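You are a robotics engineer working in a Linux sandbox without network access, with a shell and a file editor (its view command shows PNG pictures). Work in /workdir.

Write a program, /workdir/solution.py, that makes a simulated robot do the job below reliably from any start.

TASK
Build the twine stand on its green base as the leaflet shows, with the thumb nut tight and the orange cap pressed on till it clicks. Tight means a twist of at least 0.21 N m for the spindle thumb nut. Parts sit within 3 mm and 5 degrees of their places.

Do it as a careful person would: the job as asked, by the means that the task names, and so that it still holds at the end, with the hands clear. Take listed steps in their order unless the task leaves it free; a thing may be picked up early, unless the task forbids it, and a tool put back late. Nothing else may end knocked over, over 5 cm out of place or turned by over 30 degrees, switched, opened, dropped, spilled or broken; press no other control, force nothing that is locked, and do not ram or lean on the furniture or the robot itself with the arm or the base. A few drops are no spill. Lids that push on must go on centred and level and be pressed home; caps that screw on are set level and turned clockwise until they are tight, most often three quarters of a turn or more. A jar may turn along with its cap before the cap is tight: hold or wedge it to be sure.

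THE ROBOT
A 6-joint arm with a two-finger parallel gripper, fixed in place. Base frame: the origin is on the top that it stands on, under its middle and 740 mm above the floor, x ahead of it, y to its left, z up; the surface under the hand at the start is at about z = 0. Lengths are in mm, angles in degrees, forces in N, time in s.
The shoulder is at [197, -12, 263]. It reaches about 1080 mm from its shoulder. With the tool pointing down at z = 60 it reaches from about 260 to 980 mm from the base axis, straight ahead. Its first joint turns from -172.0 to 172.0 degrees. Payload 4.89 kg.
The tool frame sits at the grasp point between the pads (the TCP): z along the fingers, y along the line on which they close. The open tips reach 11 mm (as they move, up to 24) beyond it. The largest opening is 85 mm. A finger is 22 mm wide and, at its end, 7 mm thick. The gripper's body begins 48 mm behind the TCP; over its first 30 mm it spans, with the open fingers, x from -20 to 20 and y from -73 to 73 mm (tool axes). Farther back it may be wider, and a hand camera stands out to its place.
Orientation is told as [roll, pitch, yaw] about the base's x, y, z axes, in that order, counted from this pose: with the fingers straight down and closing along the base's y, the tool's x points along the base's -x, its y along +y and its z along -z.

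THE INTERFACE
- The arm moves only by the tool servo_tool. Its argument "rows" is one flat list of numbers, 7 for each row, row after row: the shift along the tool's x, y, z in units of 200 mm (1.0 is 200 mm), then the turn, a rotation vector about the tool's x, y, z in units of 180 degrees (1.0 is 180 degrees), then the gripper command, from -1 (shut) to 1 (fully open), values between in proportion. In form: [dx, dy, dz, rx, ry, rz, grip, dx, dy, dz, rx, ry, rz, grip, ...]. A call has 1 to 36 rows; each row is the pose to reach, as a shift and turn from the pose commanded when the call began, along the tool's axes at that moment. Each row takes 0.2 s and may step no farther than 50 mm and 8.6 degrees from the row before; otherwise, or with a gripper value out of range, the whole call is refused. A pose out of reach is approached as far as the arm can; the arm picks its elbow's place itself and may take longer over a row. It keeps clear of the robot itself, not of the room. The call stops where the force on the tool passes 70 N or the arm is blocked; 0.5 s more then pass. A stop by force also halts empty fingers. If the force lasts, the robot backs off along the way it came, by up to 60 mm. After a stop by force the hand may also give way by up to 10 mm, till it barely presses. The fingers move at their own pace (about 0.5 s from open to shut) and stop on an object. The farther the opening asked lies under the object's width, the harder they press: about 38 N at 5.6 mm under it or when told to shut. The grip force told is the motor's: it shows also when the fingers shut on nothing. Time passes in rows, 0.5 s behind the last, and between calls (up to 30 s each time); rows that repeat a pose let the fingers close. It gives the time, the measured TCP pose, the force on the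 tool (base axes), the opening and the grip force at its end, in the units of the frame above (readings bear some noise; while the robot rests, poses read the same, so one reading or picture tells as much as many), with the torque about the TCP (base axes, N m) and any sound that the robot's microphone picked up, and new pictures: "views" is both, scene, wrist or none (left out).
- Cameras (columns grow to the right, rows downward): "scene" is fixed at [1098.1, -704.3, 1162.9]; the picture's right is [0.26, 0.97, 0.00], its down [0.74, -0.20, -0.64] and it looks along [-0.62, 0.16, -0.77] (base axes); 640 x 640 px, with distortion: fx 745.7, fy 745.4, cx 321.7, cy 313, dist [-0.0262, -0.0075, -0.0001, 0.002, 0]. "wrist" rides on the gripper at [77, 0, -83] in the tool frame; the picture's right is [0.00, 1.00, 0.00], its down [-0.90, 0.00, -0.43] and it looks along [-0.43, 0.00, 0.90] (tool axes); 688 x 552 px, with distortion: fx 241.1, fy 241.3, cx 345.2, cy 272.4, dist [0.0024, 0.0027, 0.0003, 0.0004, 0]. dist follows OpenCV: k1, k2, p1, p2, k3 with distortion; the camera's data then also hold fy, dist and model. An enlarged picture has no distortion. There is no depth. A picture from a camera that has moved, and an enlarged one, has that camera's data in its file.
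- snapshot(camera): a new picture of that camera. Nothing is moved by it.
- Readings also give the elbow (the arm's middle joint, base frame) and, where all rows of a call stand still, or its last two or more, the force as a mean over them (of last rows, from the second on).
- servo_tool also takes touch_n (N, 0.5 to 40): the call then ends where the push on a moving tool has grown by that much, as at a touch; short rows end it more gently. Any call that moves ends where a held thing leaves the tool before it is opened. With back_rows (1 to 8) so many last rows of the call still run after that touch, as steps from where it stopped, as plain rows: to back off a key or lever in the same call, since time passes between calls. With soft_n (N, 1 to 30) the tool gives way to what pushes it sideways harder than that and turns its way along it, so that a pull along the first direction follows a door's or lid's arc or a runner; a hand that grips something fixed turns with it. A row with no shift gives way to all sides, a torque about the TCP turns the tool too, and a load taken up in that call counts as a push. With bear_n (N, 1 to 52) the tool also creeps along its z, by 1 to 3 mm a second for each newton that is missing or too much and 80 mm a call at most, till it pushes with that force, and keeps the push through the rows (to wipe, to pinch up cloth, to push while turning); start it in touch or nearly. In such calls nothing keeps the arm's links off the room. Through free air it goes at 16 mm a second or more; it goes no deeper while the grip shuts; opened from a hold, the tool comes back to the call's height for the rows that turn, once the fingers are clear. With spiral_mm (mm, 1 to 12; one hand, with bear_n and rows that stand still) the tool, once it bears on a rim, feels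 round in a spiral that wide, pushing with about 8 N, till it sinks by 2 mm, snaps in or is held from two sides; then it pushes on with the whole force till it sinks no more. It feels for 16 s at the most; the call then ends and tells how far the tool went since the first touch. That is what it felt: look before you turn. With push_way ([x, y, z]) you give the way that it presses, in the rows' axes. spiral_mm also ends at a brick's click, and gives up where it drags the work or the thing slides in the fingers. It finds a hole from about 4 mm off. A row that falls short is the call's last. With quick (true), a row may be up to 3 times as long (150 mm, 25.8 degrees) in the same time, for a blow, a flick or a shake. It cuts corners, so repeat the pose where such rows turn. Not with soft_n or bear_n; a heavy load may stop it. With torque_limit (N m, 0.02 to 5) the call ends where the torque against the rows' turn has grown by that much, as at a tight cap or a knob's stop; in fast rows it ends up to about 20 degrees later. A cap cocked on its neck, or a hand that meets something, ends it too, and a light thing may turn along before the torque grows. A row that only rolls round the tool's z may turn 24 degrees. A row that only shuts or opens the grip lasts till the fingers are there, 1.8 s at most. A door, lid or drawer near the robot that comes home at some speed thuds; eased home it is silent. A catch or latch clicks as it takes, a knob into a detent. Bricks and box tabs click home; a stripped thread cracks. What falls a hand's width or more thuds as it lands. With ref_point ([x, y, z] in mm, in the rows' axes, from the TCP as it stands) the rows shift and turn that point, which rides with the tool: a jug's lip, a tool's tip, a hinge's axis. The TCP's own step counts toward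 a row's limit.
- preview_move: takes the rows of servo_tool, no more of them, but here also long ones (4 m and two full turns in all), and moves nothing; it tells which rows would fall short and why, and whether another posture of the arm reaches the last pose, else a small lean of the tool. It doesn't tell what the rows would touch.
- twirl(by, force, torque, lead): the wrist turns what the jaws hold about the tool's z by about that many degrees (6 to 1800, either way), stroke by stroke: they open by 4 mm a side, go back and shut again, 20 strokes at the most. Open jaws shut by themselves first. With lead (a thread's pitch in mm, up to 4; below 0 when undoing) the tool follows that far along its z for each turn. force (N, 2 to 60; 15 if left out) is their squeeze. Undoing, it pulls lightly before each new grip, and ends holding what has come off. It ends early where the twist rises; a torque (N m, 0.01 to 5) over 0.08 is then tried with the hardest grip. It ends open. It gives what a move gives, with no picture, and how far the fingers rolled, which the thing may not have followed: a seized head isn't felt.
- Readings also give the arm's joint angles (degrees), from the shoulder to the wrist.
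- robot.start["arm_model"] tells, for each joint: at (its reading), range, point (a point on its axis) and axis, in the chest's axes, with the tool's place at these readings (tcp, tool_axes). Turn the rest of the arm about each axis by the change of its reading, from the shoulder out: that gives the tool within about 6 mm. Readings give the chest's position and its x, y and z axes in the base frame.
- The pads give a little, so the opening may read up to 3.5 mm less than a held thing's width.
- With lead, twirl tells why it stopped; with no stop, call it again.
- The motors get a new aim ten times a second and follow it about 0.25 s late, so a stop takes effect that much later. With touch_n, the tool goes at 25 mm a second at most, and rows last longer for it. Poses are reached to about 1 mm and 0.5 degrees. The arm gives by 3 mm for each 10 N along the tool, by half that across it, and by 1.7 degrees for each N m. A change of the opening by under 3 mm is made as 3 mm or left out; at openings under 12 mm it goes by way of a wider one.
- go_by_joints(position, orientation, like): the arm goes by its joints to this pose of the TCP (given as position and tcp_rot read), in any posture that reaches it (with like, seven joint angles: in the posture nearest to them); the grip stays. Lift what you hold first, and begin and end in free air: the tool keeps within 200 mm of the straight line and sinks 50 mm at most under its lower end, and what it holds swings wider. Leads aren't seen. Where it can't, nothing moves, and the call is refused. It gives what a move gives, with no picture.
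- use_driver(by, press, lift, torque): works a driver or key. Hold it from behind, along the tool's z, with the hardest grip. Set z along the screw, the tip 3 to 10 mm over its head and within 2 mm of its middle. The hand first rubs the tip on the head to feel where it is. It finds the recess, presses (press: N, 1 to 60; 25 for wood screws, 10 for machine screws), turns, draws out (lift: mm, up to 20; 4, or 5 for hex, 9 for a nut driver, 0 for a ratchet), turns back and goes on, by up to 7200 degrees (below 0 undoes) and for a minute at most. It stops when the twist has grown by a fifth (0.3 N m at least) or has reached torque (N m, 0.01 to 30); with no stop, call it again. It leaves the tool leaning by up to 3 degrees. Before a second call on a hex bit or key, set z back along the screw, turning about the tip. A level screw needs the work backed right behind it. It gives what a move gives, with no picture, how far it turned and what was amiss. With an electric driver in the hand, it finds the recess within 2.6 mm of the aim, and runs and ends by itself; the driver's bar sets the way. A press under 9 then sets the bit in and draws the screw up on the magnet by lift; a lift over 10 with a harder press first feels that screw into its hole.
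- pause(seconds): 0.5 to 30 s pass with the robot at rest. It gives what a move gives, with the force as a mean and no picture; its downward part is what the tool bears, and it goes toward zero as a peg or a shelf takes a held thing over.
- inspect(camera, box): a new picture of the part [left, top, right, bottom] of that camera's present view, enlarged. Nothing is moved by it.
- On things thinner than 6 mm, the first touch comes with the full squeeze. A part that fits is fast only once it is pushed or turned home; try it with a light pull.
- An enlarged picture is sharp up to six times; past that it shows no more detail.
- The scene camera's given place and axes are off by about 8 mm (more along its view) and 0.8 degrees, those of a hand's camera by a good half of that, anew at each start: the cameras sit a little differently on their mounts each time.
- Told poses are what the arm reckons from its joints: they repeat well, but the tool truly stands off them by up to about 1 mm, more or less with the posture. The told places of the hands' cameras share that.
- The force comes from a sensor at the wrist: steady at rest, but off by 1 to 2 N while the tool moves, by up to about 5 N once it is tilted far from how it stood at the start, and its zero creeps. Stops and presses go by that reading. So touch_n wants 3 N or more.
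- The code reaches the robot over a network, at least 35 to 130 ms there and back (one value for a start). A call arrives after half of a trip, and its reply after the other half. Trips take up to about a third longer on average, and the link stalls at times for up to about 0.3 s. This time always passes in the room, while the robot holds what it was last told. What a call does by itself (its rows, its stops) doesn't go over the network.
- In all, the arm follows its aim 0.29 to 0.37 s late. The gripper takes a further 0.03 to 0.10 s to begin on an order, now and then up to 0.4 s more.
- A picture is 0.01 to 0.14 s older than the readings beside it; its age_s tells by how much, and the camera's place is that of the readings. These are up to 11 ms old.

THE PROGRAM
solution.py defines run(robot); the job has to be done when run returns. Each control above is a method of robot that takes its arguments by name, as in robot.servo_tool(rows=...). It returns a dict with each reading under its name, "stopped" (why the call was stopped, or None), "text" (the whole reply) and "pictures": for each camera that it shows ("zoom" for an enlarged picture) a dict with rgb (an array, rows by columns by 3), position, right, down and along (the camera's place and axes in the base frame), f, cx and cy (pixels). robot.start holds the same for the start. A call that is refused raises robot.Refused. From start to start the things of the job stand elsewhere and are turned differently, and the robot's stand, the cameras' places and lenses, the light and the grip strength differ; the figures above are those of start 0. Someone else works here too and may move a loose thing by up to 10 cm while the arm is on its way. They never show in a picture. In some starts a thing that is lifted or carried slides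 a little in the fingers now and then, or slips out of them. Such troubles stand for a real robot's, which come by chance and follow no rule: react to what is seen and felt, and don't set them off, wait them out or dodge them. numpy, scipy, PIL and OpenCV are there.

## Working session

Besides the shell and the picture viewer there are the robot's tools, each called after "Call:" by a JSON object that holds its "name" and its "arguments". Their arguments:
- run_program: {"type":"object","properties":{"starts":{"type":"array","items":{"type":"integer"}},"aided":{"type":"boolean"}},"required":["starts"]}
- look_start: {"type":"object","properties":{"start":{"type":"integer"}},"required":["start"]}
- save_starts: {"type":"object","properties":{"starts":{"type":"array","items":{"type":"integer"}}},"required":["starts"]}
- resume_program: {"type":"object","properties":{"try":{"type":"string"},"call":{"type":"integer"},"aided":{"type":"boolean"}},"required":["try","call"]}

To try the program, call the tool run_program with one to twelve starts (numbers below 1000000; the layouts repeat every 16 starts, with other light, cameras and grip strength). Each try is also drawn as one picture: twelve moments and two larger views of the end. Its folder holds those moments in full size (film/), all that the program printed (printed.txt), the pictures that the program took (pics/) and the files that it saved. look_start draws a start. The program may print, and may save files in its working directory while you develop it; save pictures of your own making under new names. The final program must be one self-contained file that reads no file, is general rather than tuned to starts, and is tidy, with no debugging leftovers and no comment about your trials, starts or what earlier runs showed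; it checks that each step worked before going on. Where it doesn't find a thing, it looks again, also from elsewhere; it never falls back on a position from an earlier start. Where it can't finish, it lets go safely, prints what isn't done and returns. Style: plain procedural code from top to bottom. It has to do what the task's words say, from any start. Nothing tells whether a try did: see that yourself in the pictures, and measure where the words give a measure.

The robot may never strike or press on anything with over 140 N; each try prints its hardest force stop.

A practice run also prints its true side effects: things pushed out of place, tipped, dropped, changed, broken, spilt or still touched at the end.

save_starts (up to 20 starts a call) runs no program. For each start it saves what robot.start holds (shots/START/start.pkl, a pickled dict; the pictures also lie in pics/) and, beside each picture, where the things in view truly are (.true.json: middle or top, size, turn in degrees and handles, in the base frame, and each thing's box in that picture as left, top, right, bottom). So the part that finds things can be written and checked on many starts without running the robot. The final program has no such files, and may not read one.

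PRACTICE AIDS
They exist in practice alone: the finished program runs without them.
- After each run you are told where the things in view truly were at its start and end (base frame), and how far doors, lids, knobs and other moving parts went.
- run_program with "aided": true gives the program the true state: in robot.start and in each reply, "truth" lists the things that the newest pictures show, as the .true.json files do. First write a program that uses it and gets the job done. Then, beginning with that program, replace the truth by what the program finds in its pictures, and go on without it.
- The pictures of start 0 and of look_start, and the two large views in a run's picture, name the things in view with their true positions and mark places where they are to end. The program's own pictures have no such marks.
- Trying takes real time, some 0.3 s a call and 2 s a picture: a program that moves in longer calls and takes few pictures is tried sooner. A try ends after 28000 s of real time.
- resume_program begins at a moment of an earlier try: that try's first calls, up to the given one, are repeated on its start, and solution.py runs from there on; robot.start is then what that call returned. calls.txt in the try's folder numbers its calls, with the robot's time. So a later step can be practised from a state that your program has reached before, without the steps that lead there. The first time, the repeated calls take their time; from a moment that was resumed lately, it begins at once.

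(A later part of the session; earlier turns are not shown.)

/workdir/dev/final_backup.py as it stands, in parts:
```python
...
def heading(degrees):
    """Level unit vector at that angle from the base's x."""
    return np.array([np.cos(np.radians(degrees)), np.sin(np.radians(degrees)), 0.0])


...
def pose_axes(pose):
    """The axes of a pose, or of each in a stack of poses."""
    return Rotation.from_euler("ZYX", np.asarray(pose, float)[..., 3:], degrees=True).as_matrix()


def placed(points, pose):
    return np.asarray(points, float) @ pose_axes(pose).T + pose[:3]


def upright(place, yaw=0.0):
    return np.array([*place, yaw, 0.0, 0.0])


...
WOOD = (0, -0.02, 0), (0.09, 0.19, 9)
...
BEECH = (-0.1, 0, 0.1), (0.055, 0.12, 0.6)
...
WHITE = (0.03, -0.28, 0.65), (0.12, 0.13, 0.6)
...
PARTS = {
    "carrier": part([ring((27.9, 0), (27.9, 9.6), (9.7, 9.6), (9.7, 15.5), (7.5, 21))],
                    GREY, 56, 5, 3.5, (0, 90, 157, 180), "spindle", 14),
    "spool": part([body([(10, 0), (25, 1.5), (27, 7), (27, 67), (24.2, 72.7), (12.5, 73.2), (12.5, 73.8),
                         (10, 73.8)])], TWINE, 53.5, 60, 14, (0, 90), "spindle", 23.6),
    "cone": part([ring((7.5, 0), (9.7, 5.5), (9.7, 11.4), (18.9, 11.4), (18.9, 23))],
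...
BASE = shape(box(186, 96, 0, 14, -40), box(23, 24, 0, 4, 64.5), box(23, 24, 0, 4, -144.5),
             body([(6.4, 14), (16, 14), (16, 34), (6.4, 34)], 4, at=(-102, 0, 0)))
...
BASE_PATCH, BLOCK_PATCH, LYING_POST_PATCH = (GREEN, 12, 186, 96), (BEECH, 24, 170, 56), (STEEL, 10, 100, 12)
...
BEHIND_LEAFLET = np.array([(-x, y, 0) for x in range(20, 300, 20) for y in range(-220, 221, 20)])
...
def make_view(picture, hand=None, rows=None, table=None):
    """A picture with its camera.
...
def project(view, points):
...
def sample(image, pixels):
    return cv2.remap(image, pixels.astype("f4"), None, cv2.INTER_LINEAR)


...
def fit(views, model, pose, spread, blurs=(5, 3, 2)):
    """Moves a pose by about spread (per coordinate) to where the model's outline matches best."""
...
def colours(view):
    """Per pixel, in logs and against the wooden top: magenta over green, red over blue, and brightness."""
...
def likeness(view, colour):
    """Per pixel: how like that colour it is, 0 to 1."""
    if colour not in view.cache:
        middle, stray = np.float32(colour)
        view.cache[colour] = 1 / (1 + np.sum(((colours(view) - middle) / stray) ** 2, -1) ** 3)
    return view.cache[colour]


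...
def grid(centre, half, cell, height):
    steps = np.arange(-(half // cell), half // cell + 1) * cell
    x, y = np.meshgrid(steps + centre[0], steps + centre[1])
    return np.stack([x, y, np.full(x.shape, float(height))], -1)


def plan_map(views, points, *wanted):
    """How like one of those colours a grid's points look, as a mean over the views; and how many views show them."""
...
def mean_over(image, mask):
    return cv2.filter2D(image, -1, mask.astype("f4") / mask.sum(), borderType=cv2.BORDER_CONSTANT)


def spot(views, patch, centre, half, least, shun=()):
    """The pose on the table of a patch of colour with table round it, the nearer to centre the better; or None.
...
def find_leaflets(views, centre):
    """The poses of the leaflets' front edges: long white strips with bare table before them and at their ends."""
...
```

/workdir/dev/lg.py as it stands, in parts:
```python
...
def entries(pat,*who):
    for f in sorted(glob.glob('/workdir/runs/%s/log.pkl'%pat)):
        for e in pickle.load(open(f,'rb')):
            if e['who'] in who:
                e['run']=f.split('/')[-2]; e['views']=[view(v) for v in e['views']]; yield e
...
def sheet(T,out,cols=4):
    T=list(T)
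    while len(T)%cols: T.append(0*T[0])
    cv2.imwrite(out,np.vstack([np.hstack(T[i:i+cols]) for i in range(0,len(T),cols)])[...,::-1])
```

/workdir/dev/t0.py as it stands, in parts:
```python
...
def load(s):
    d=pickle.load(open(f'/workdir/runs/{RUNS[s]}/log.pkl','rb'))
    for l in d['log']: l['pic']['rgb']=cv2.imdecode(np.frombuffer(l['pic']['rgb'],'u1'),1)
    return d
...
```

View /workdir/dev/m.png

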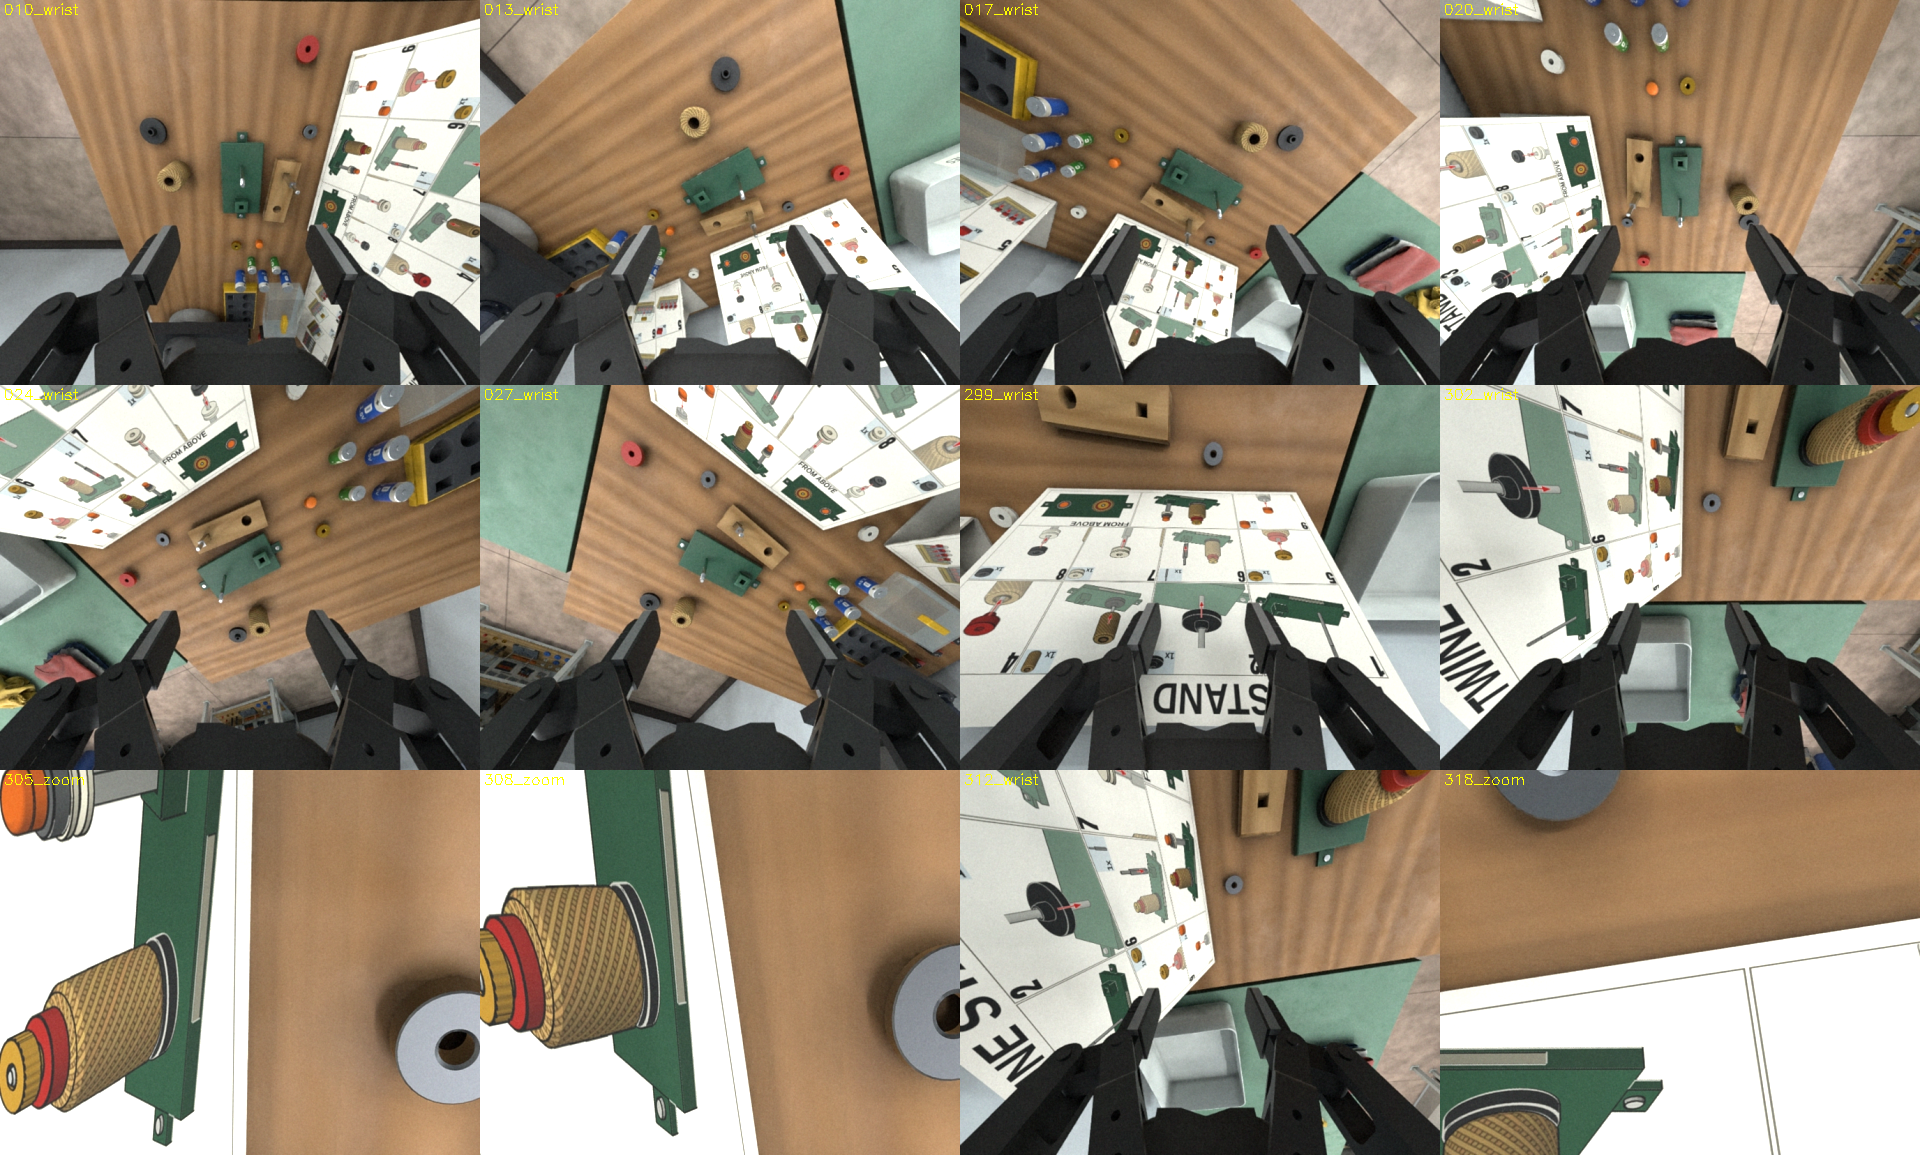

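```bash
cd /workdir && cat > dev/pv.py <<'EOF'
import json
exec(open('/workdir/dev/lg.py').read())
def pic(run, k, rows=290):
    d='/workdir/runs/%s/pics/%s'%(run,k)
    p=json.load(open(d+'.json')); p['rgb']=cv2.imread(d+'.png')[...,::-1].copy()
    v=make_view(p,None,rows); colours(v); return v
EOF
python3 - <<'EOF'
exec(open('/workdir/dev/pv.py').read())
V=[pic('033_start211',k+'_wrist') for k in '010 013 017 020 024 027'.split()]
c=np.array([664.,-187,0])
L=find_leaflets(V,c); print(L)
shun=[p for pose in L for p in placed(BEHIND_LEAFLET,pose)]
print('dist of pulley to shun', cKDTree(np.array(shun)[:,:2]).query([413,-430]))
for pose in L: print('local', (np.array([413,-430,0])-pose[:3])@pose_axes(pose))
print(spot(V,PARTS['pulley'].patch,c,520,0.2,shun), spot(V,PARTS['pulley'].patch,c,520,0.2,()))
for least in (.05,.1,.15,.2,.25,.3,.4,.5): print(least, spot(V,PARTS['pulley'].patch,np.array([413,-430,0]),40,least,()))
pts=grid((600,-350),300,1,11)
T=[]
for v in V: T.append(sample(v.rgb[:290],project(v,pts))[::-1])
T2=[(255*sample(likeness(v,WHITE),project(v,pts))[::-1]).astype('u1')[...,None].repeat(3,2) for v in V]
sheet([cv2.resize(np.clip(t*1.4,0,255).astype('u1'),(320,320)) for t in T]+[cv2.resize(t,(320,320)) for t in T2],'dev/m.png',6)
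EOF
```

```text
[array([ 729., -387.,    0.,   87.,    0.,    0.]), array([ 424., -562.,    0.,   51.,    0.,    0.]), array([629., 183.,   0., 270.,   0.,   0.])]
dist of pulley to shun (93.31793996748172, 68)
local [-59.48 313.32   0.  ]
local [95.66 91.62  0.  ]
local [ 613. -216.    0.]
[ 410. -433.    0.    0.    0.    0.] [ 410. -433.    0.    0.    0.    0.]
0.05 [ 409. -432.    0.    0.    0.    0.]
0.1 [ 409. -432.    0.    0.    0.    0.]
0.15 [ 409. -432.    0.    0.    0.    0.]
0.2 [ 409. -432.    0.    0.    0.    0.]
0.25 [ 409. -432.    0.    0.    0.    0.]
0.3 [ 409. -432.    0.    0.    0.    0.]
0.4 [ 409. -432.    0.    0.    0.    0.]
0.5 [ 409. -432.    0.    0.    0.    0.]
```

View /workdir/dev/m.png

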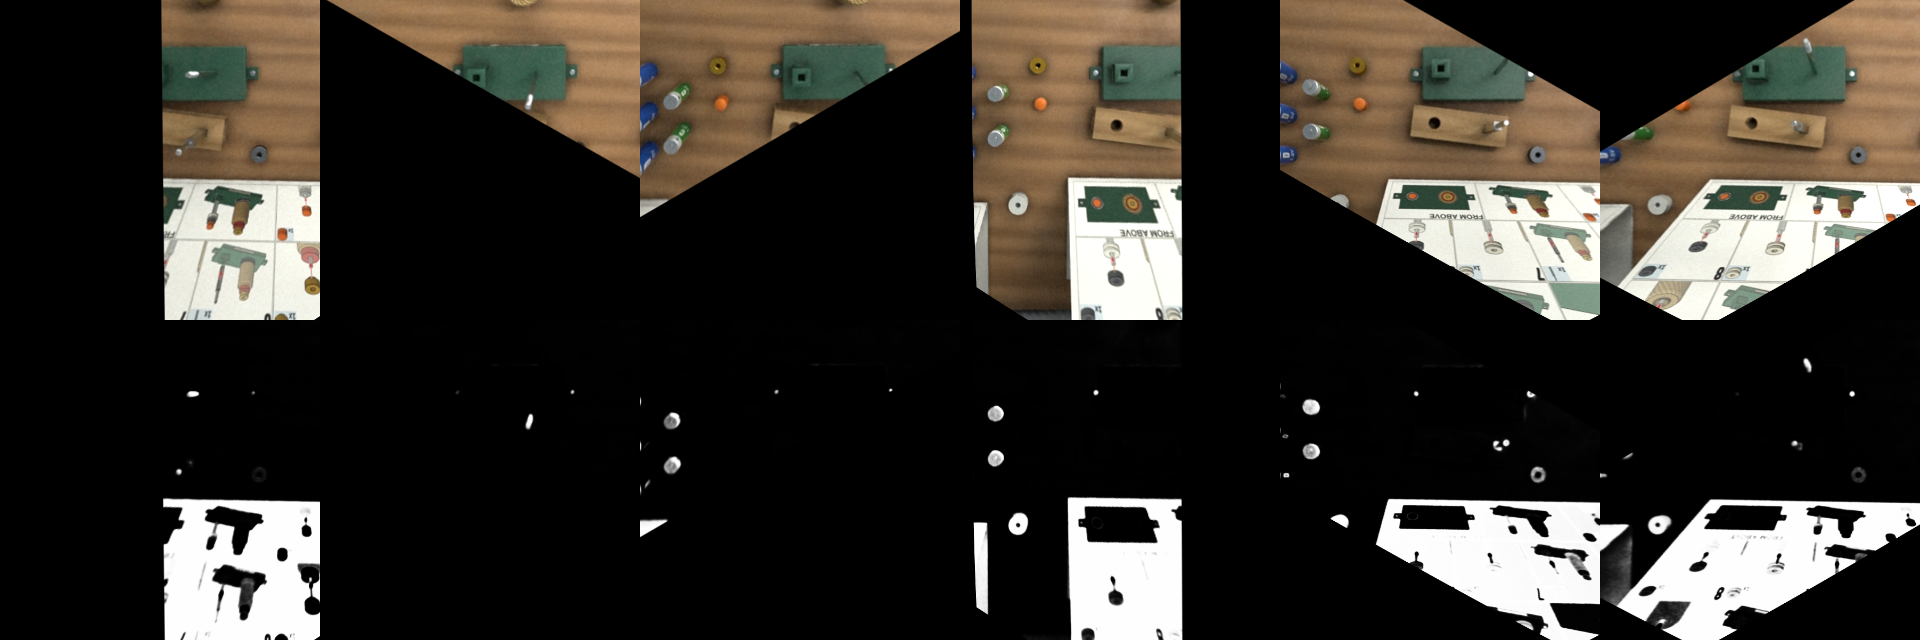

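```bash
cd /workdir && python3 - <<'EOF'
exec(open('/workdir/dev/pv.py').read())
R='033_start211'
V=[pic(R,k+'_wrist') for k in '010 013 017 020 024 027'.split()]
rough=spot([pic(R,'004_wrist')],BASE_PATCH,np.array([664.,-187,0]),400,.35)
view=pic(R,'006_zoom',None)
ends = [upright(rough[:3] + 40 * heading(yaw), yaw) for yaw in (rough[3], rough[3] + 180)]
base,_=max((fit([view], BASE, end, [4, 4, 0, 2, 0, 0]) for end in ends), key=lambda found: found[1]); print(base)
c0=placed([-40,0,0],base)
for d in (0,0),(1,0),(2,1),(3,3),(-1,2),(-2,-2):
    c=c0+[*d,0]
    L=find_leaflets(V,c); shun=[p for pose in L for p in placed(BEHIND_LEAFLET,pose)]
    print(c,[p[:4].round().tolist() for p in L], cKDTree(np.array(shun)[:,:2]).query([413,-430])[0], spot(V,PARTS['pulley'].patch,c,520,0.2,shun))
EOF
grep -h "leaflets" runs/02[5-8]_*/printed.txt | sed 's/.*leaflets//' | sort | uniq -c | sort -rn | head -40
```

```text
[ 699.94 -184.71    0.      0.32    0.      0.  ]
[ 659.94 -184.93    0.  ] [[715.0, -390.0, 0.0, 90.0], [635.0, 180.0, 0.0, 270.0], [415.0, -575.0, 0.0, 231.0]] 11.259878605809243 [ 743.94 -390.93    0.      0.      0.      0.  ]
[ 660.94 -184.93    0.  ] [[716.0, -390.0, 0.0, 90.0], [636.0, 180.0, 0.0, 270.0], [416.0, -575.0, 0.0, 231.0]] 11.281418270540142 [ 744.94 -390.93    0.      0.      0.      0.  ]
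[ 661.94 -183.93    0.  ] [[727.0, -389.0, 0.0, 87.0], [422.0, -564.0, 0.0, 51.0], [637.0, 181.0, 0.0, 270.0]] 91.39519292626878 [ 409.94 -431.93    0.      0.      0.      0.  ]
[ 662.94 -181.93    0.  ] [[728.0, -387.0, 0.0, 87.0], [423.0, -562.0, 0.0, 51.0], [628.0, 183.0, 0.0, 270.0]] 92.2547337832103 [ 408.94 -431.93    0.      0.      0.      0.  ]
[ 658.94 -182.93    0.  ] [[729.0, -388.0, 0.0, 87.0], [424.0, -563.0, 0.0, 51.0], [629.0, 182.0, 0.0, 270.0]] 93.31564380254697 [ 408.94 -432.93    0.      0.      0.      0.  ]
[ 657.94 -186.93    0.  ] [[728.0, -387.0, 0.0, 87.0], [423.0, -562.0, 0.0, 51.0], [628.0, 183.0, 0.0, 270.0]] 92.2547337832103 [ 409.94 -432.93    0.      0.      0.      0.  ]
      8  [[938.0, 264.0, 0.0, 273.0]]
      8  [[90.0, -658.0, 0.0, 42.0], [510.0, -268.0, 0.0, 225.0]]
      8  [[850.0, 10.0, 0.0, 270.0], [830.0, -565.0, 0.0, 90.0]]
      3  [[726.0, -415.0, 0.0, 90.0], [651.0, 175.0, 0.0, 270.0], [326.0, -335.0, 0.0, 12.0]]
      2  [[720.0, -386.0, 0.0, 90.0], [640.0, 184.0, 0.0, 270.0]]
      2  [[665.0, -428.0, 0.0, 90.0], [640.0, 177.0, 0.0, 270.0]]
      2  [[599.0, -382.0, 0.0, 90.0]]
      2  [[592.0, -417.0, 0.0, 87.0], [742.0, 178.0, 0.0, 270.0]]
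      2  [[569.0, -483.0, 0.0, 90.0], [489.0, 122.0, 0.0, 270.0], [194.0, -503.0, 0.0, 36.0]]
      1  [[95.0, -705.0, 0.0, 45.0]]
      1  [[943.0, 262.0, 0.0, 273.0], [1273.0, 42.0, 0.0, 177.0], [848.0, -328.0, 0.0, 90.0]]
      1  [[93.0, -708.0, 0.0, 45.0], [473.0, -223.0, 0.0, 225.0]]
      1  [[860.0, 10.0, 0.0, 273.0]]
      1  [[740.0, -415.0, 0.0, 93.0], [325.0, -330.0, 0.0, 12.0], [665.0, 170.0, 0.0, 270.0]]
      1  [[728.0, -413.0, 0.0, 90.0], [533.0, 172.0, 0.0, 270.0]]
      1  [[717.0, -418.0, 0.0, 90.0], [327.0, -328.0, 0.0, 12.0], [677.0, 167.0, 0.0, 270.0]]
      1  [[689.0, -435.0, 0.0, 87.0]]
      1  [[687.0, -415.0, 0.0, 87.0], [667.0, 170.0, 0.0, 270.0]]
      1  [[684.0, -408.0, 0.0, 87.0]]
      1  [[671.0, -424.0, 0.0, 90.0], [506.0, 161.0, 0.0, 270.0]]
      1  [[665.0, -431.0, 0.0, 90.0], [510.0, 174.0, 0.0, 270.0]]
      1  [[652.0, -378.0, 0.0, 90.0], [602.0, 182.0, 0.0, 270.0]]
      1  [[602.0, -379.0, 0.0, 90.0]]
      1  [[594.0, -421.0, 0.0, 87.0], [639.0, 184.0, 0.0, 270.0]]
```

```bash
cd /workdir && cat > dev/lf.py <<'EOF'
exec(open('/workdir/dev/pv.py').read())
from multiprocessing import Pool
import os
FACE=np.array([(-z*0.577,y,z) for z in range(10,260,10) for y in range(-200,201,10)],float).reshape(25,41,3)
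def surveys():
    for e in entries('02[0-8]_*','survey'):
        yield e['run'],e['n'],e['views'],placed([-40,0,0],e['base'])
    for s in range(200,212):
        R='033_start%d'%s
        w=sorted(f[-13:-4] for f in glob.glob('/workdir/runs/%s/pics/0*_wrist.png'%R)); z=sorted(f[-12:-4] for f in glob.glob('/workdir/runs/%s/pics/0*_zoom.png'%R))
        w=[k for k in w if z[0]<k<z[1]]
        V=[pic(R,k) for k in w]
        v=pic(R,z[0],None); c=v.eye-v.axes[:,2]*v.eye[2]/v.axes[2,2]
        yield R,0,V,c*[1,1,0]
def cands(views, centre):
    points, offsets = grid(centre, 750, 5, 3), grid((0, 0), 250, 5, 0)
    white, _ = plan_map(views, points, WHITE)
    wood, _ = plan_map(views, points, WOOD, BEECH)
    matches, yaws = [], np.arange(0, 360, 3)
    for yaw in yaws:
        x, y, _ = np.moveaxis(offsets @ pose_axes(upright((0, 0, 0), yaw)), -1, 0)
        strip, ends = np.abs(y) < 210, (np.abs(np.abs(y) - 228) < 15) & (np.abs(x + 8) < 8)
        matches += [mean_over(white, strip & (np.abs(x + 8) < 8)) * mean_over(wood, strip & (np.abs(x - 8) < 8))
                    * np.minimum(mean_over(wood, ends & (y > 0)), mean_over(wood, ends & (y < 0)))]
    match, turn, found = np.max(matches, 0), yaws[np.argmax(matches, 0)], []
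    while match.max() > 0.08:
        p=upright(points.reshape(-1, 3)[match.argmax()] * [1, 1, 0], turn.flat[match.argmax()])
        w,c=plan_map(views,placed(FACE,p),WHITE)
        found += [(p[:4].round().tolist(),round(float(match.max()),2),round(float(w[c>.9].mean()),2),round(float((c>.9).mean()),2))]
        match[np.linalg.norm(points - p[:3], axis=-1) < 350] = 0
    return found
def one(a):
    cv2.setNumThreads(1)
    return a[0],a[1],cands(a[2],a[3])
if __name__=='__main__':
    seen=set(); S=[]
    for a in surveys():
        if a[0] in seen or not a[2]: continue
        seen.add(a[0]); S.append(a)
    pickle.dump([(a[0],a[1],[SimpleNamespace(**{**vars(v),'cache':{}}) for v in a[2]],a[3]) for a in S],open('/workdir/dev/surveys.pkl','wb'))
    with Pool(4) as P:
        for r in P.imap(one,S): print(*r)
EOF
nproc; time python3 dev/lf.py 2>&1 | sed 's/\.0\b//g' | cut -c1-260
```

```text
2
021_start5 478 [([595, -418, 0, 87], 0.76, 0.78, 0.64), ([655, 172, 0, 270], 0.15, 0.34, 0.41), ([280, -188, 0, 180], 0.13, 0.15, 0.85), ([990, -18, 0, 177], 0.08, 0.24, 0.42)]
022_start15 23 [([654, -372, 0, 90], 0.55, 0.77, 0.77), ([634, 168, 0, 270], 0.16, 0.39, 0.41), ([359, -572, 0, 228], 0.13, 0.55, 0.47), ([239, -182, 0, 3], 0.1, 0.16, 0.35)]
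022_start2 23 [([565, -488, 0, 90], 0.59, 0.77, 0.6), ([555, 132, 0, 270], 0.17, 0.39, 0.4), ([185, -493, 0, 36], 0.13, 0.37, 0.2), ([340, -173, 0, 324], 0.1, 0.06, 0.7)]
022_start3 23 [([718, -384, 0, 90], 0.67, 0.78, 0.73), ([523, 171, 0, 270], 0.15, 0.32, 0.34), ([303, -424, 0, 45], 0.12, 0.43, 0.26)]
022_start4 23 [([97, -699, 0, 45], 0.76, 0.78, 0.63), ([547, -309, 0, 225], 0.13, 0.4, 0.41), ([17, -274, 0, 312], 0.11, 0.15, 0.39)]
023_start15 23 [([655, -372, 0, 90], 0.55, 0.77, 0.77), ([605, 173, 0, 270], 0.18, 0.4, 0.4), ([360, -572, 0, 228], 0.14, 0.56, 0.49), ([235, -182, 0, 180], 0.11, 0.16, 0.84)]
023_start2 23 [([565, -487, 0, 90], 0.59, 0.78, 0.6), ([530, 133, 0, 270], 0.17, 0.38, 0.39), ([185, -492, 0, 36], 0.14, 0.37, 0.19), ([340, -172, 0, 324], 0.1, 0.06, 0.69)]
023_start3 23 [([718, -384, 0, 90], 0.67, 0.78, 0.73), ([523, 171, 0, 270], 0.15, 0.31, 0.35), ([308, -419, 0, 45], 0.13, 0.43, 0.28)]
023_start4 23 [([96, -699, 0, 45], 0.76, 0.78, 0.64), ([546, -309, 0, 225], 0.13, 0.39, 0.42), ([16, -279, 0, 309], 0.11, 0.14, 0.4)]
024_start15 23 [([654, -372, 0, 90], 0.55, 0.77, 0.76), ([599, 173, 0, 270], 0.17, 0.4, 0.4), ([359, -572, 0, 228], 0.13, 0.55, 0.46), ([249, -187, 0, 0], 0.11, 0.16, 0.37)]
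024_start2 23 [([565, -487, 0, 90], 0.59, 0.78, 0.6), ([545, 133, 0, 270], 0.17, 0.39, 0.39), ([185, -492, 0, 36], 0.13, 0.37, 0.2), ([345, -172, 0, 324], 0.1, 0.06, 0.7)]
024_start3 23 [([717, -384, 0, 90], 0.68, 0.78, 0.73), ([522, 171, 0, 270], 0.15, 0.31, 0.35), ([312, -419, 0, 45], 0.12, 0.42, 0.28)]
024_start4 23 [([97, -699, 0, 45], 0.76, 0.78, 0.64), ([547, -309, 0, 225], 0.13, 0.4, 0.41), ([17, -279, 0, 309], 0.11, 0.15, 0.4)]
025_start100 23 [([93, -708, 0, 45], 0.64, 0.73, 0.62), ([473, -223, 0, 225], 0.17, 0.29, 0.37), ([3, -273, 0, 312], 0.09, 0.12, 0.39)]
025_start101 23 [([594, -421, 0, 87], 0.68, 0.79, 0.63), ([639, 184, 0, 270], 0.16, 0.41, 0.37), ([269, -196, 0, 180], 0.14, 0.18, 0.84), ([994, -26, 0, 177], 0.1, 0.25, 0.41)]
025_start102 23 [([728, -413, 0, 90], 0.61, 0.78, 0.67), ([533, 172, 0, 270], 0.24, 0.4, 0.34), ([338, -443, 0, 39], 0.14, 0.41, 0.3)]
025_start103 23 [([943, 262, 0, 273], 0.63, 0.76, 0.69), ([1273, 42, 0, 177], 0.17, 0.16, 0.34), ([848, -328, 0, 90], 0.17, 0.44, 0.38)]
025_start104 23 [([602, -379, 0, 90], 0.6, 0.77, 0.74), ([677, 171, 0, 270], 0.13, 0.23, 0.4), ([287, -179, 0, 180], 0.1, 0.13, 0.85)]
025_start105 23 [([671, -424, 0, 90], 0.62, 0.78, 0.65), ([506, 161, 0, 270], 0.19, 0.41, 0.32), ([976, -24, 0, 177], 0.11, 0.28, 0.46), ([291, -179, 0, 180], 0.1, 0.15, 0.86)]
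025_start106 23 [([689, -435, 0, 87], 0.53, 0.74, 0.62), ([524, 175, 0, 270], 0.14, 0.28, 0.34), ([339, -440, 0, 93], 0.12, 0.46, 0.38)]
025_start107 23 [([860, 10, 0, 273], 0.62, 0.79, 0.67), ([680, -305, 0, 180], 0.09, 0.06, 0.93), ([965, -560, 0, 90], 0.08, 0.19, 0.37)]
025_start108 23 [([717, -418, 0, 90], 0.71, 0.78, 0.64), ([327, -328, 0, 12], 0.17, 0.34, 0.39), ([677, 167, 0, 270], 0.16, 0.4, 0.42)]
025_start109 23 [([740, -415, 0, 93], 0.7, 0.79, 0.65), ([325, -330, 0, 12], 0.18, 0.33, 0.4), ([665, 170, 0, 270], 0.17, 0.38, 0.4), ([990, -30, 0, 177], 0.08, 0.26, 0.42)]
025_start110 23 [([684, -408, 0, 87], 0.59, 0.76, 0.67), ([759, 182, 0, 270], 0.13, 0.35, 0.37), ([284, -188, 0, 3], 0.12, 0.14, 0.35)]
025_start111 23 [([652, -378, 0, 90], 0.58, 0.77, 0.74), ([602, 182, 0, 270], 0.17, 0.41, 0.4), ([352, -578, 0, 228], 0.14, 0.5, 0.41), ([227, -188, 0, 180], 0.12, 0.16, 0.85), ([942, -28, 0, 177], 0.08, 0.25, 0.41)]
026_start112 23 [([90, -658, 0, 42], 0.58, 0.76, 0.69), ([510, -268, 0, 225], 0.15, 0.37, 0.4)]
026_start113 23 [([687, -415, 0, 87], 0.73, 0.77, 0.66), ([667, 170, 0, 270], 0.17, 0.45, 0.41), ([337, -425, 0, 96], 0.14, 0.5, 0.4)]
026_start114 23 [([569, -483, 0, 90], 0.48, 0.78, 0.64), ([489, 122, 0, 270], 0.22, 0.45, 0.37), ([194, -503, 0, 36], 0.15, 0.5, 0.21), ([149, -123, 0, 15], 0.09, 0.09, 0.24)]
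026_start115 23 [([720, -386, 0, 90], 0.57, 0.76, 0.73), ([640, 184, 0, 270], 0.15, 0.46, 0.37), ([980, 49, 0, 120], 0.13, 0.25, 0.6), ([310, -426, 0, 45], 0.11, 0.41, 0.28)]
026_start119 23 [([938, 264, 0, 273], 0.71, 0.76, 0.69), ([1273, 44, 0, 177], 0.13, 0.16, 0.33), ([873, -321, 0, 90], 0.11, 0.37, 0.4)]
026_start123 23 [([850, 10, 0, 270], 0.66, 0.77, 0.68), ([830, -565, 0, 90], 0.17, 0.42, 0.39), ([1200, -220, 0, 183], 0.13, 0.13, 0.37), ([520, -395, 0, 357], 0.09, 0.29, 0.42)]
028_start116 23 [([95, -705, 0, 45], 0.7, 0.78, 0.62), ([320, -85, 0, 225], 0.13, 0.39, 0.23), ([570, -330, 0, 225], 0.11, 0.32, 0.4), ([20, -275, 0, 312], 0.1, 0.11, 0.42)]
028_start117 23 [([592, -417, 0, 87], 0.71, 0.78, 0.64), ([742, 178, 0, 270], 0.21, 0.42, 0.38), ([277, -182, 0, 180], 0.13, 0.2, 0.84), ([372, 183, 0, 273], 0.12, 0.47, 0.16)]
028_start118 23 [([726, -415, 0, 90], 0.66, 0.79, 0.66), ([651, 175, 0, 270], 0.18, 0.44, 0.4), ([326, -335, 0, 12], 0.15, 0.33, 0.39)]
028_start120 23 [([599, -382, 0, 90], 0.65, 0.76, 0.73), ([684, 178, 0, 270], 0.14, 0.35, 0.39), ([279, -182, 0, 180], 0.13, 0.14, 0.85)]
028_start121 23 [([665, -428, 0, 90], 0.64, 0.79, 0.63), ([640, 177, 0, 270], 0.17, 0.37, 0.4), ([280, -183, 0, 180], 0.12, 0.15, 0.84)]
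028_start122 23 [([665, -431, 0, 90], 0.65, 0.78, 0.62), ([510, 174, 0, 270], 0.2, 0.42, 0.33), ([285, -171, 0, 180], 0.12, 0.16, 0.88)]
033_start200 0 [([604, -386, 0, 90], 0.48, 0.75, 0.72), ([279, -191, 0, 180], 0.11, 0.18, 0.85), ([634, 174, 0, 270], 0.1, 0.32, 0.4)]
033_start201 0 [([665, -425, 0, 90], 0.71, 0.77, 0.64), ([675, 165, 0, 270], 0.16, 0.35, 0.42), ([290, -180, 0, 180], 0.12, 0.16, 0.86)]
033_start202 0 [([666, -425, 0, 90], 0.73, 0.8, 0.64), ([651, 170, 0, 270], 0.16, 0.43, 0.4), ([291, -435, 0, 39], 0.13, 0.52, 0.21), ([986, -20, 0, 177], 0.09, 0.31, 0.44), ([461, -125, 0, 27], 0.08, 0.06, 0.77)]
033_start203 0 [([863, 13, 0, 273], 0.62, 0.78, 0.67), ([1198, -212, 0, 177], 0.11, 0.11, 0.38), ([723, -577, 0, 93], 0.09, 0.29, 0.35)]
033_start204 0 [([710, -416, 0, 93], 0.64, 0.79, 0.66), ([530, 159, 0, 270], 0.19, 0.32, 0.35), ([340, -346, 0, 12], 0.16, 0.38, 0.41)]
033_start205 0 [([741, -425, 0, 93], 0.6, 0.78, 0.61), ([306, -335, 0, 12], 0.15, 0.3, 0.37), ([636, 190, 0, 270], 0.15, 0.34, 0.37), ([511, -690, 0, 231], 0.08, 0.31, 0.23)]
033_start206 0 [([670, -406, 0, 90], 0.67, 0.77, 0.69), ([645, 174, 0, 270], 0.19, 0.55, 0.4), ([285, -186, 0, 180], 0.11, 0.12, 0.85)]
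033_start207 0 [([655, -374, 0, 90], 0.65, 0.78, 0.76), ([605, 176, 0, 270], 0.17, 0.4, 0.4), ([295, -379, 0, 6], 0.14, 0.35, 0.38)]
033_start208 0 [([80, -662, 0, 42], 0.66, 0.77, 0.65), ([505, -247, 0, 225], 0.16, 0.35, 0.4), ([-5, -272, 0, 309], 0.12, 0.14, 0.39)]
033_start209 0 [([687, -417, 0, 87], 0.61, 0.77, 0.65), ([747, 173, 0, 270], 0.16, 0.42, 0.39), ([307, -297, 0, 15], 0.12, 0.31, 0.37), ([382, 178, 0, 273], 0.12, 0.52, 0.19)]
033_start210 0 [([569, -478, 0, 90], 0.64, 0.78, 0.64), ([654, 127, 0, 270], 0.18, 0.44, 0.37), ([189, -493, 0, 39], 0.14, 0.38, 0.2), ([294, 132, 0, 273], 0.12, 0.54, 0.21)]
033_start211 0 [([727, -389, 0, 87], 0.67, 0.76, 0.71), ([422, -564, 0, 51], 0.17, 0.47, 0.18), ([637, 181, 0, 270], 0.17, 0.4, 0.39), ([277, -189, 0, 180], 0.14, 0.18, 0.84)]
real	2m36.386s
user	4m34.892s
sys	0m10.334s
```

```bash
cd /workdir && cat > dev/lf2.py <<'EOF'
exec(open('/workdir/dev/pv.py').read())
S=pickle.load(open('/workdir/dev/surveys.pkl','rb'))
T=[]
for run,n,V,c in S[-12:]:
    k=int(run.split('start')[1])%16
    print(run,c,len(V))
    yaw={11:180,0:-45,4:-45,7:180}.get(k,0)
    corner=c+pose_axes(upright((0,0,0),yaw))@np.array([-304,-242,0])
    pts=placed(grid((0,0),150,1,3),upright(corner,yaw))
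    tot=sum(sample(v.rgb[:290].astype('f4'),project(v,pts)) for v in V); cnt=plan_map(V,pts,WHITE)
    T+=[np.clip(tot/np.maximum(cnt[1],1)[...,None]*1.4,0,255).astype('u1')[::-1].copy()]
    w=cnt[0]; wood=plan_map(V,pts,WOOD,BEECH)[0]
    T+=[(255*np.stack([w,wood,np.minimum(cnt[1],4)/4],-1)).astype('u1')[::-1].copy()]
    cv2.putText(T[-2],run,(3,14),0,.5,(0,255,255),1)
sheet(T,'dev/m.png',6)
EOF
python3 dev/lf2.py
```

```text
033_start200 [ 858.77 -236.22    0.  ] 6
033_start201 [ 849.6  -239.73    0.  ] 6
033_start202 [ 855.56 -249.64    0.  ] 6
033_start203 [1002.61 -257.45    0.  ] 6
033_start204 [ 850.22 -240.97    0.  ] 6
033_start205 [ 846.17 -240.01    0.  ] 6
033_start206 [ 854.83 -241.04    0.  ] 6
033_start207 [ 800.31 -244.49    0.  ] 6
033_start208 [ 345.25 -707.18    0.  ] 6
033_start209 [ 852.23 -236.62    0.  ] 6
033_start210 [ 748.96 -313.46    0.  ] 6
033_start211 [ 852.14 -234.43    0.  ] 6
```

View /workdir/dev/m.png

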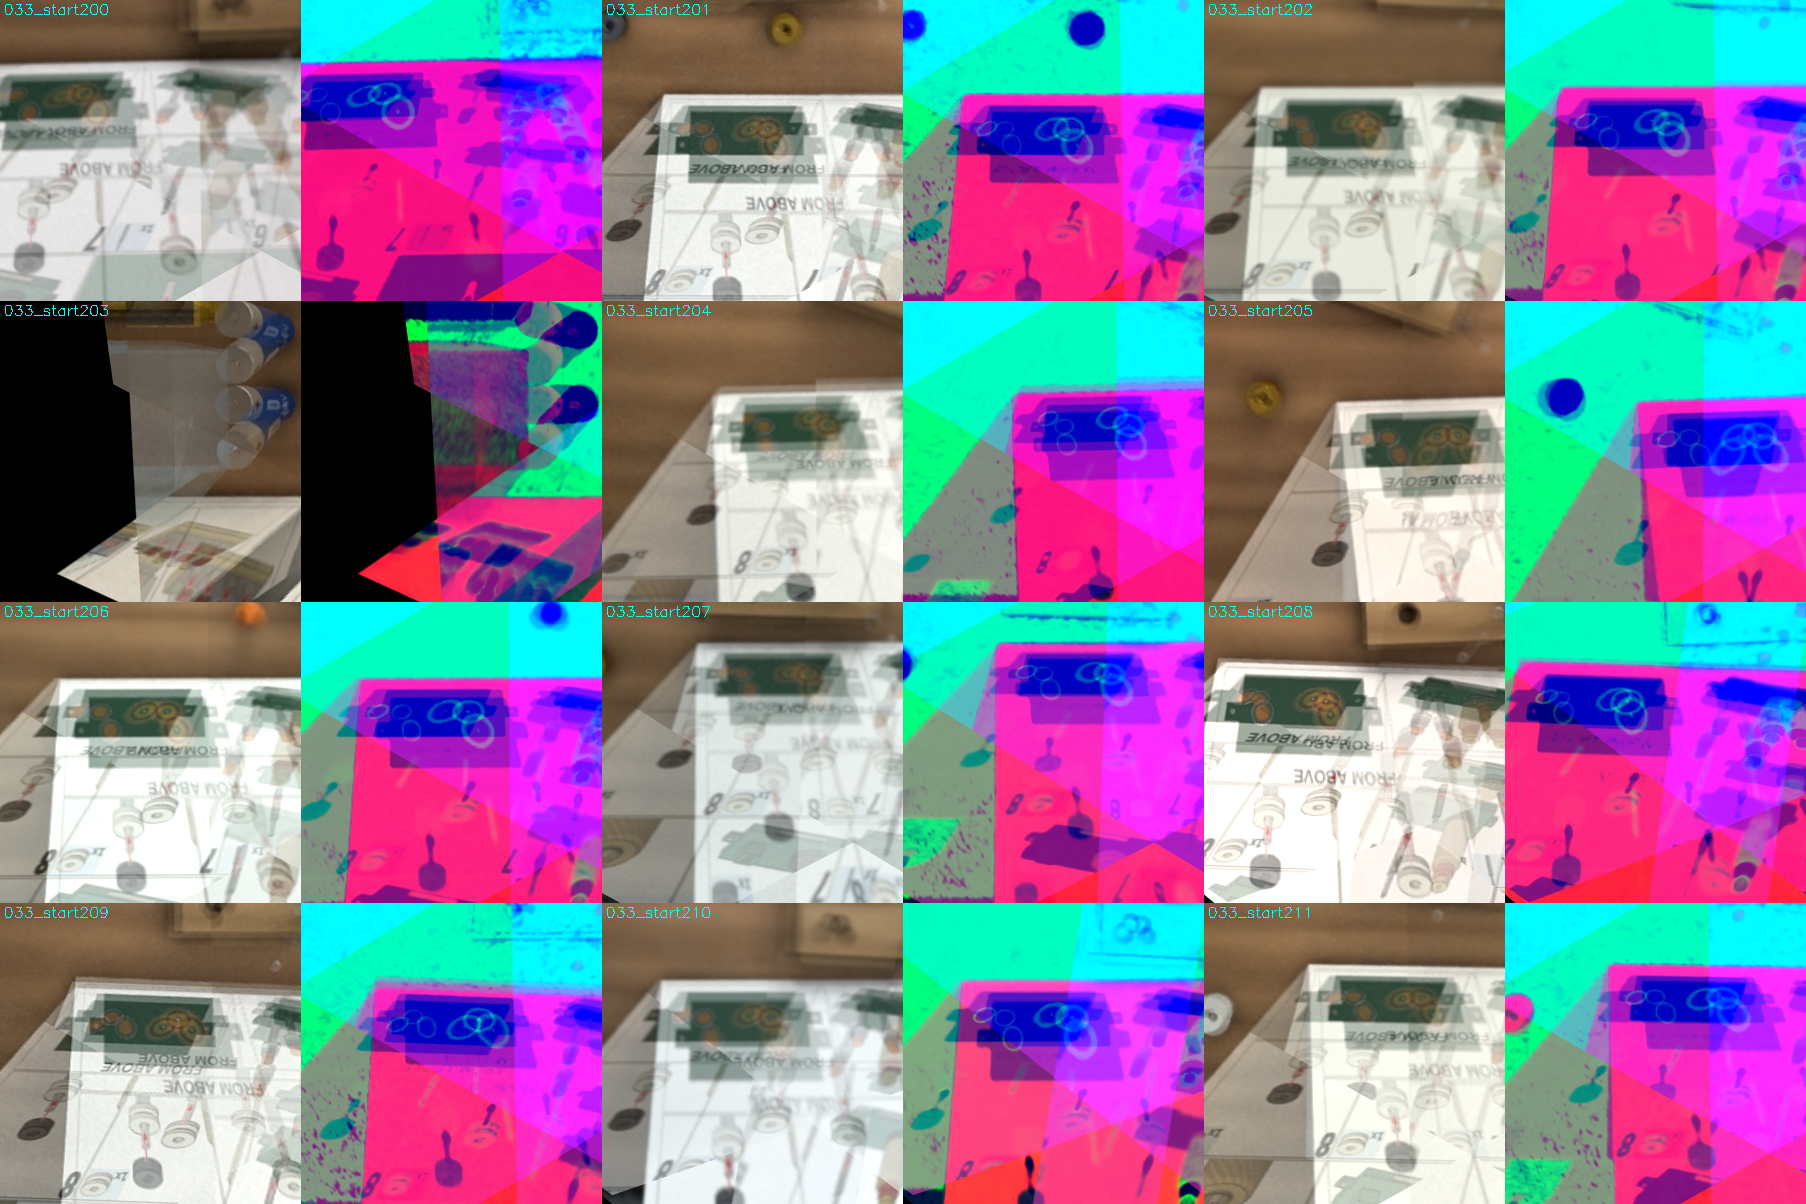

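```bash
cd /workdir && python3 - <<'EOF'
import pickle,numpy as np
S=pickle.load(open('dev/surveys.pkl','rb'))
C={203:(835,-212),207:(616,-188),208:(267,-532),210:(565,-238)}
S=[(r,n,V,np.array([*C.get(int(r[-3:]),(665,-188)),0.]) if r.startswith('033') else c) for r,n,V,c in S]
pickle.dump(S,open('dev/surveys.pkl','wb'))
EOF
python3 dev/lf2.py >/dev/null
```

```text
(no output)
```

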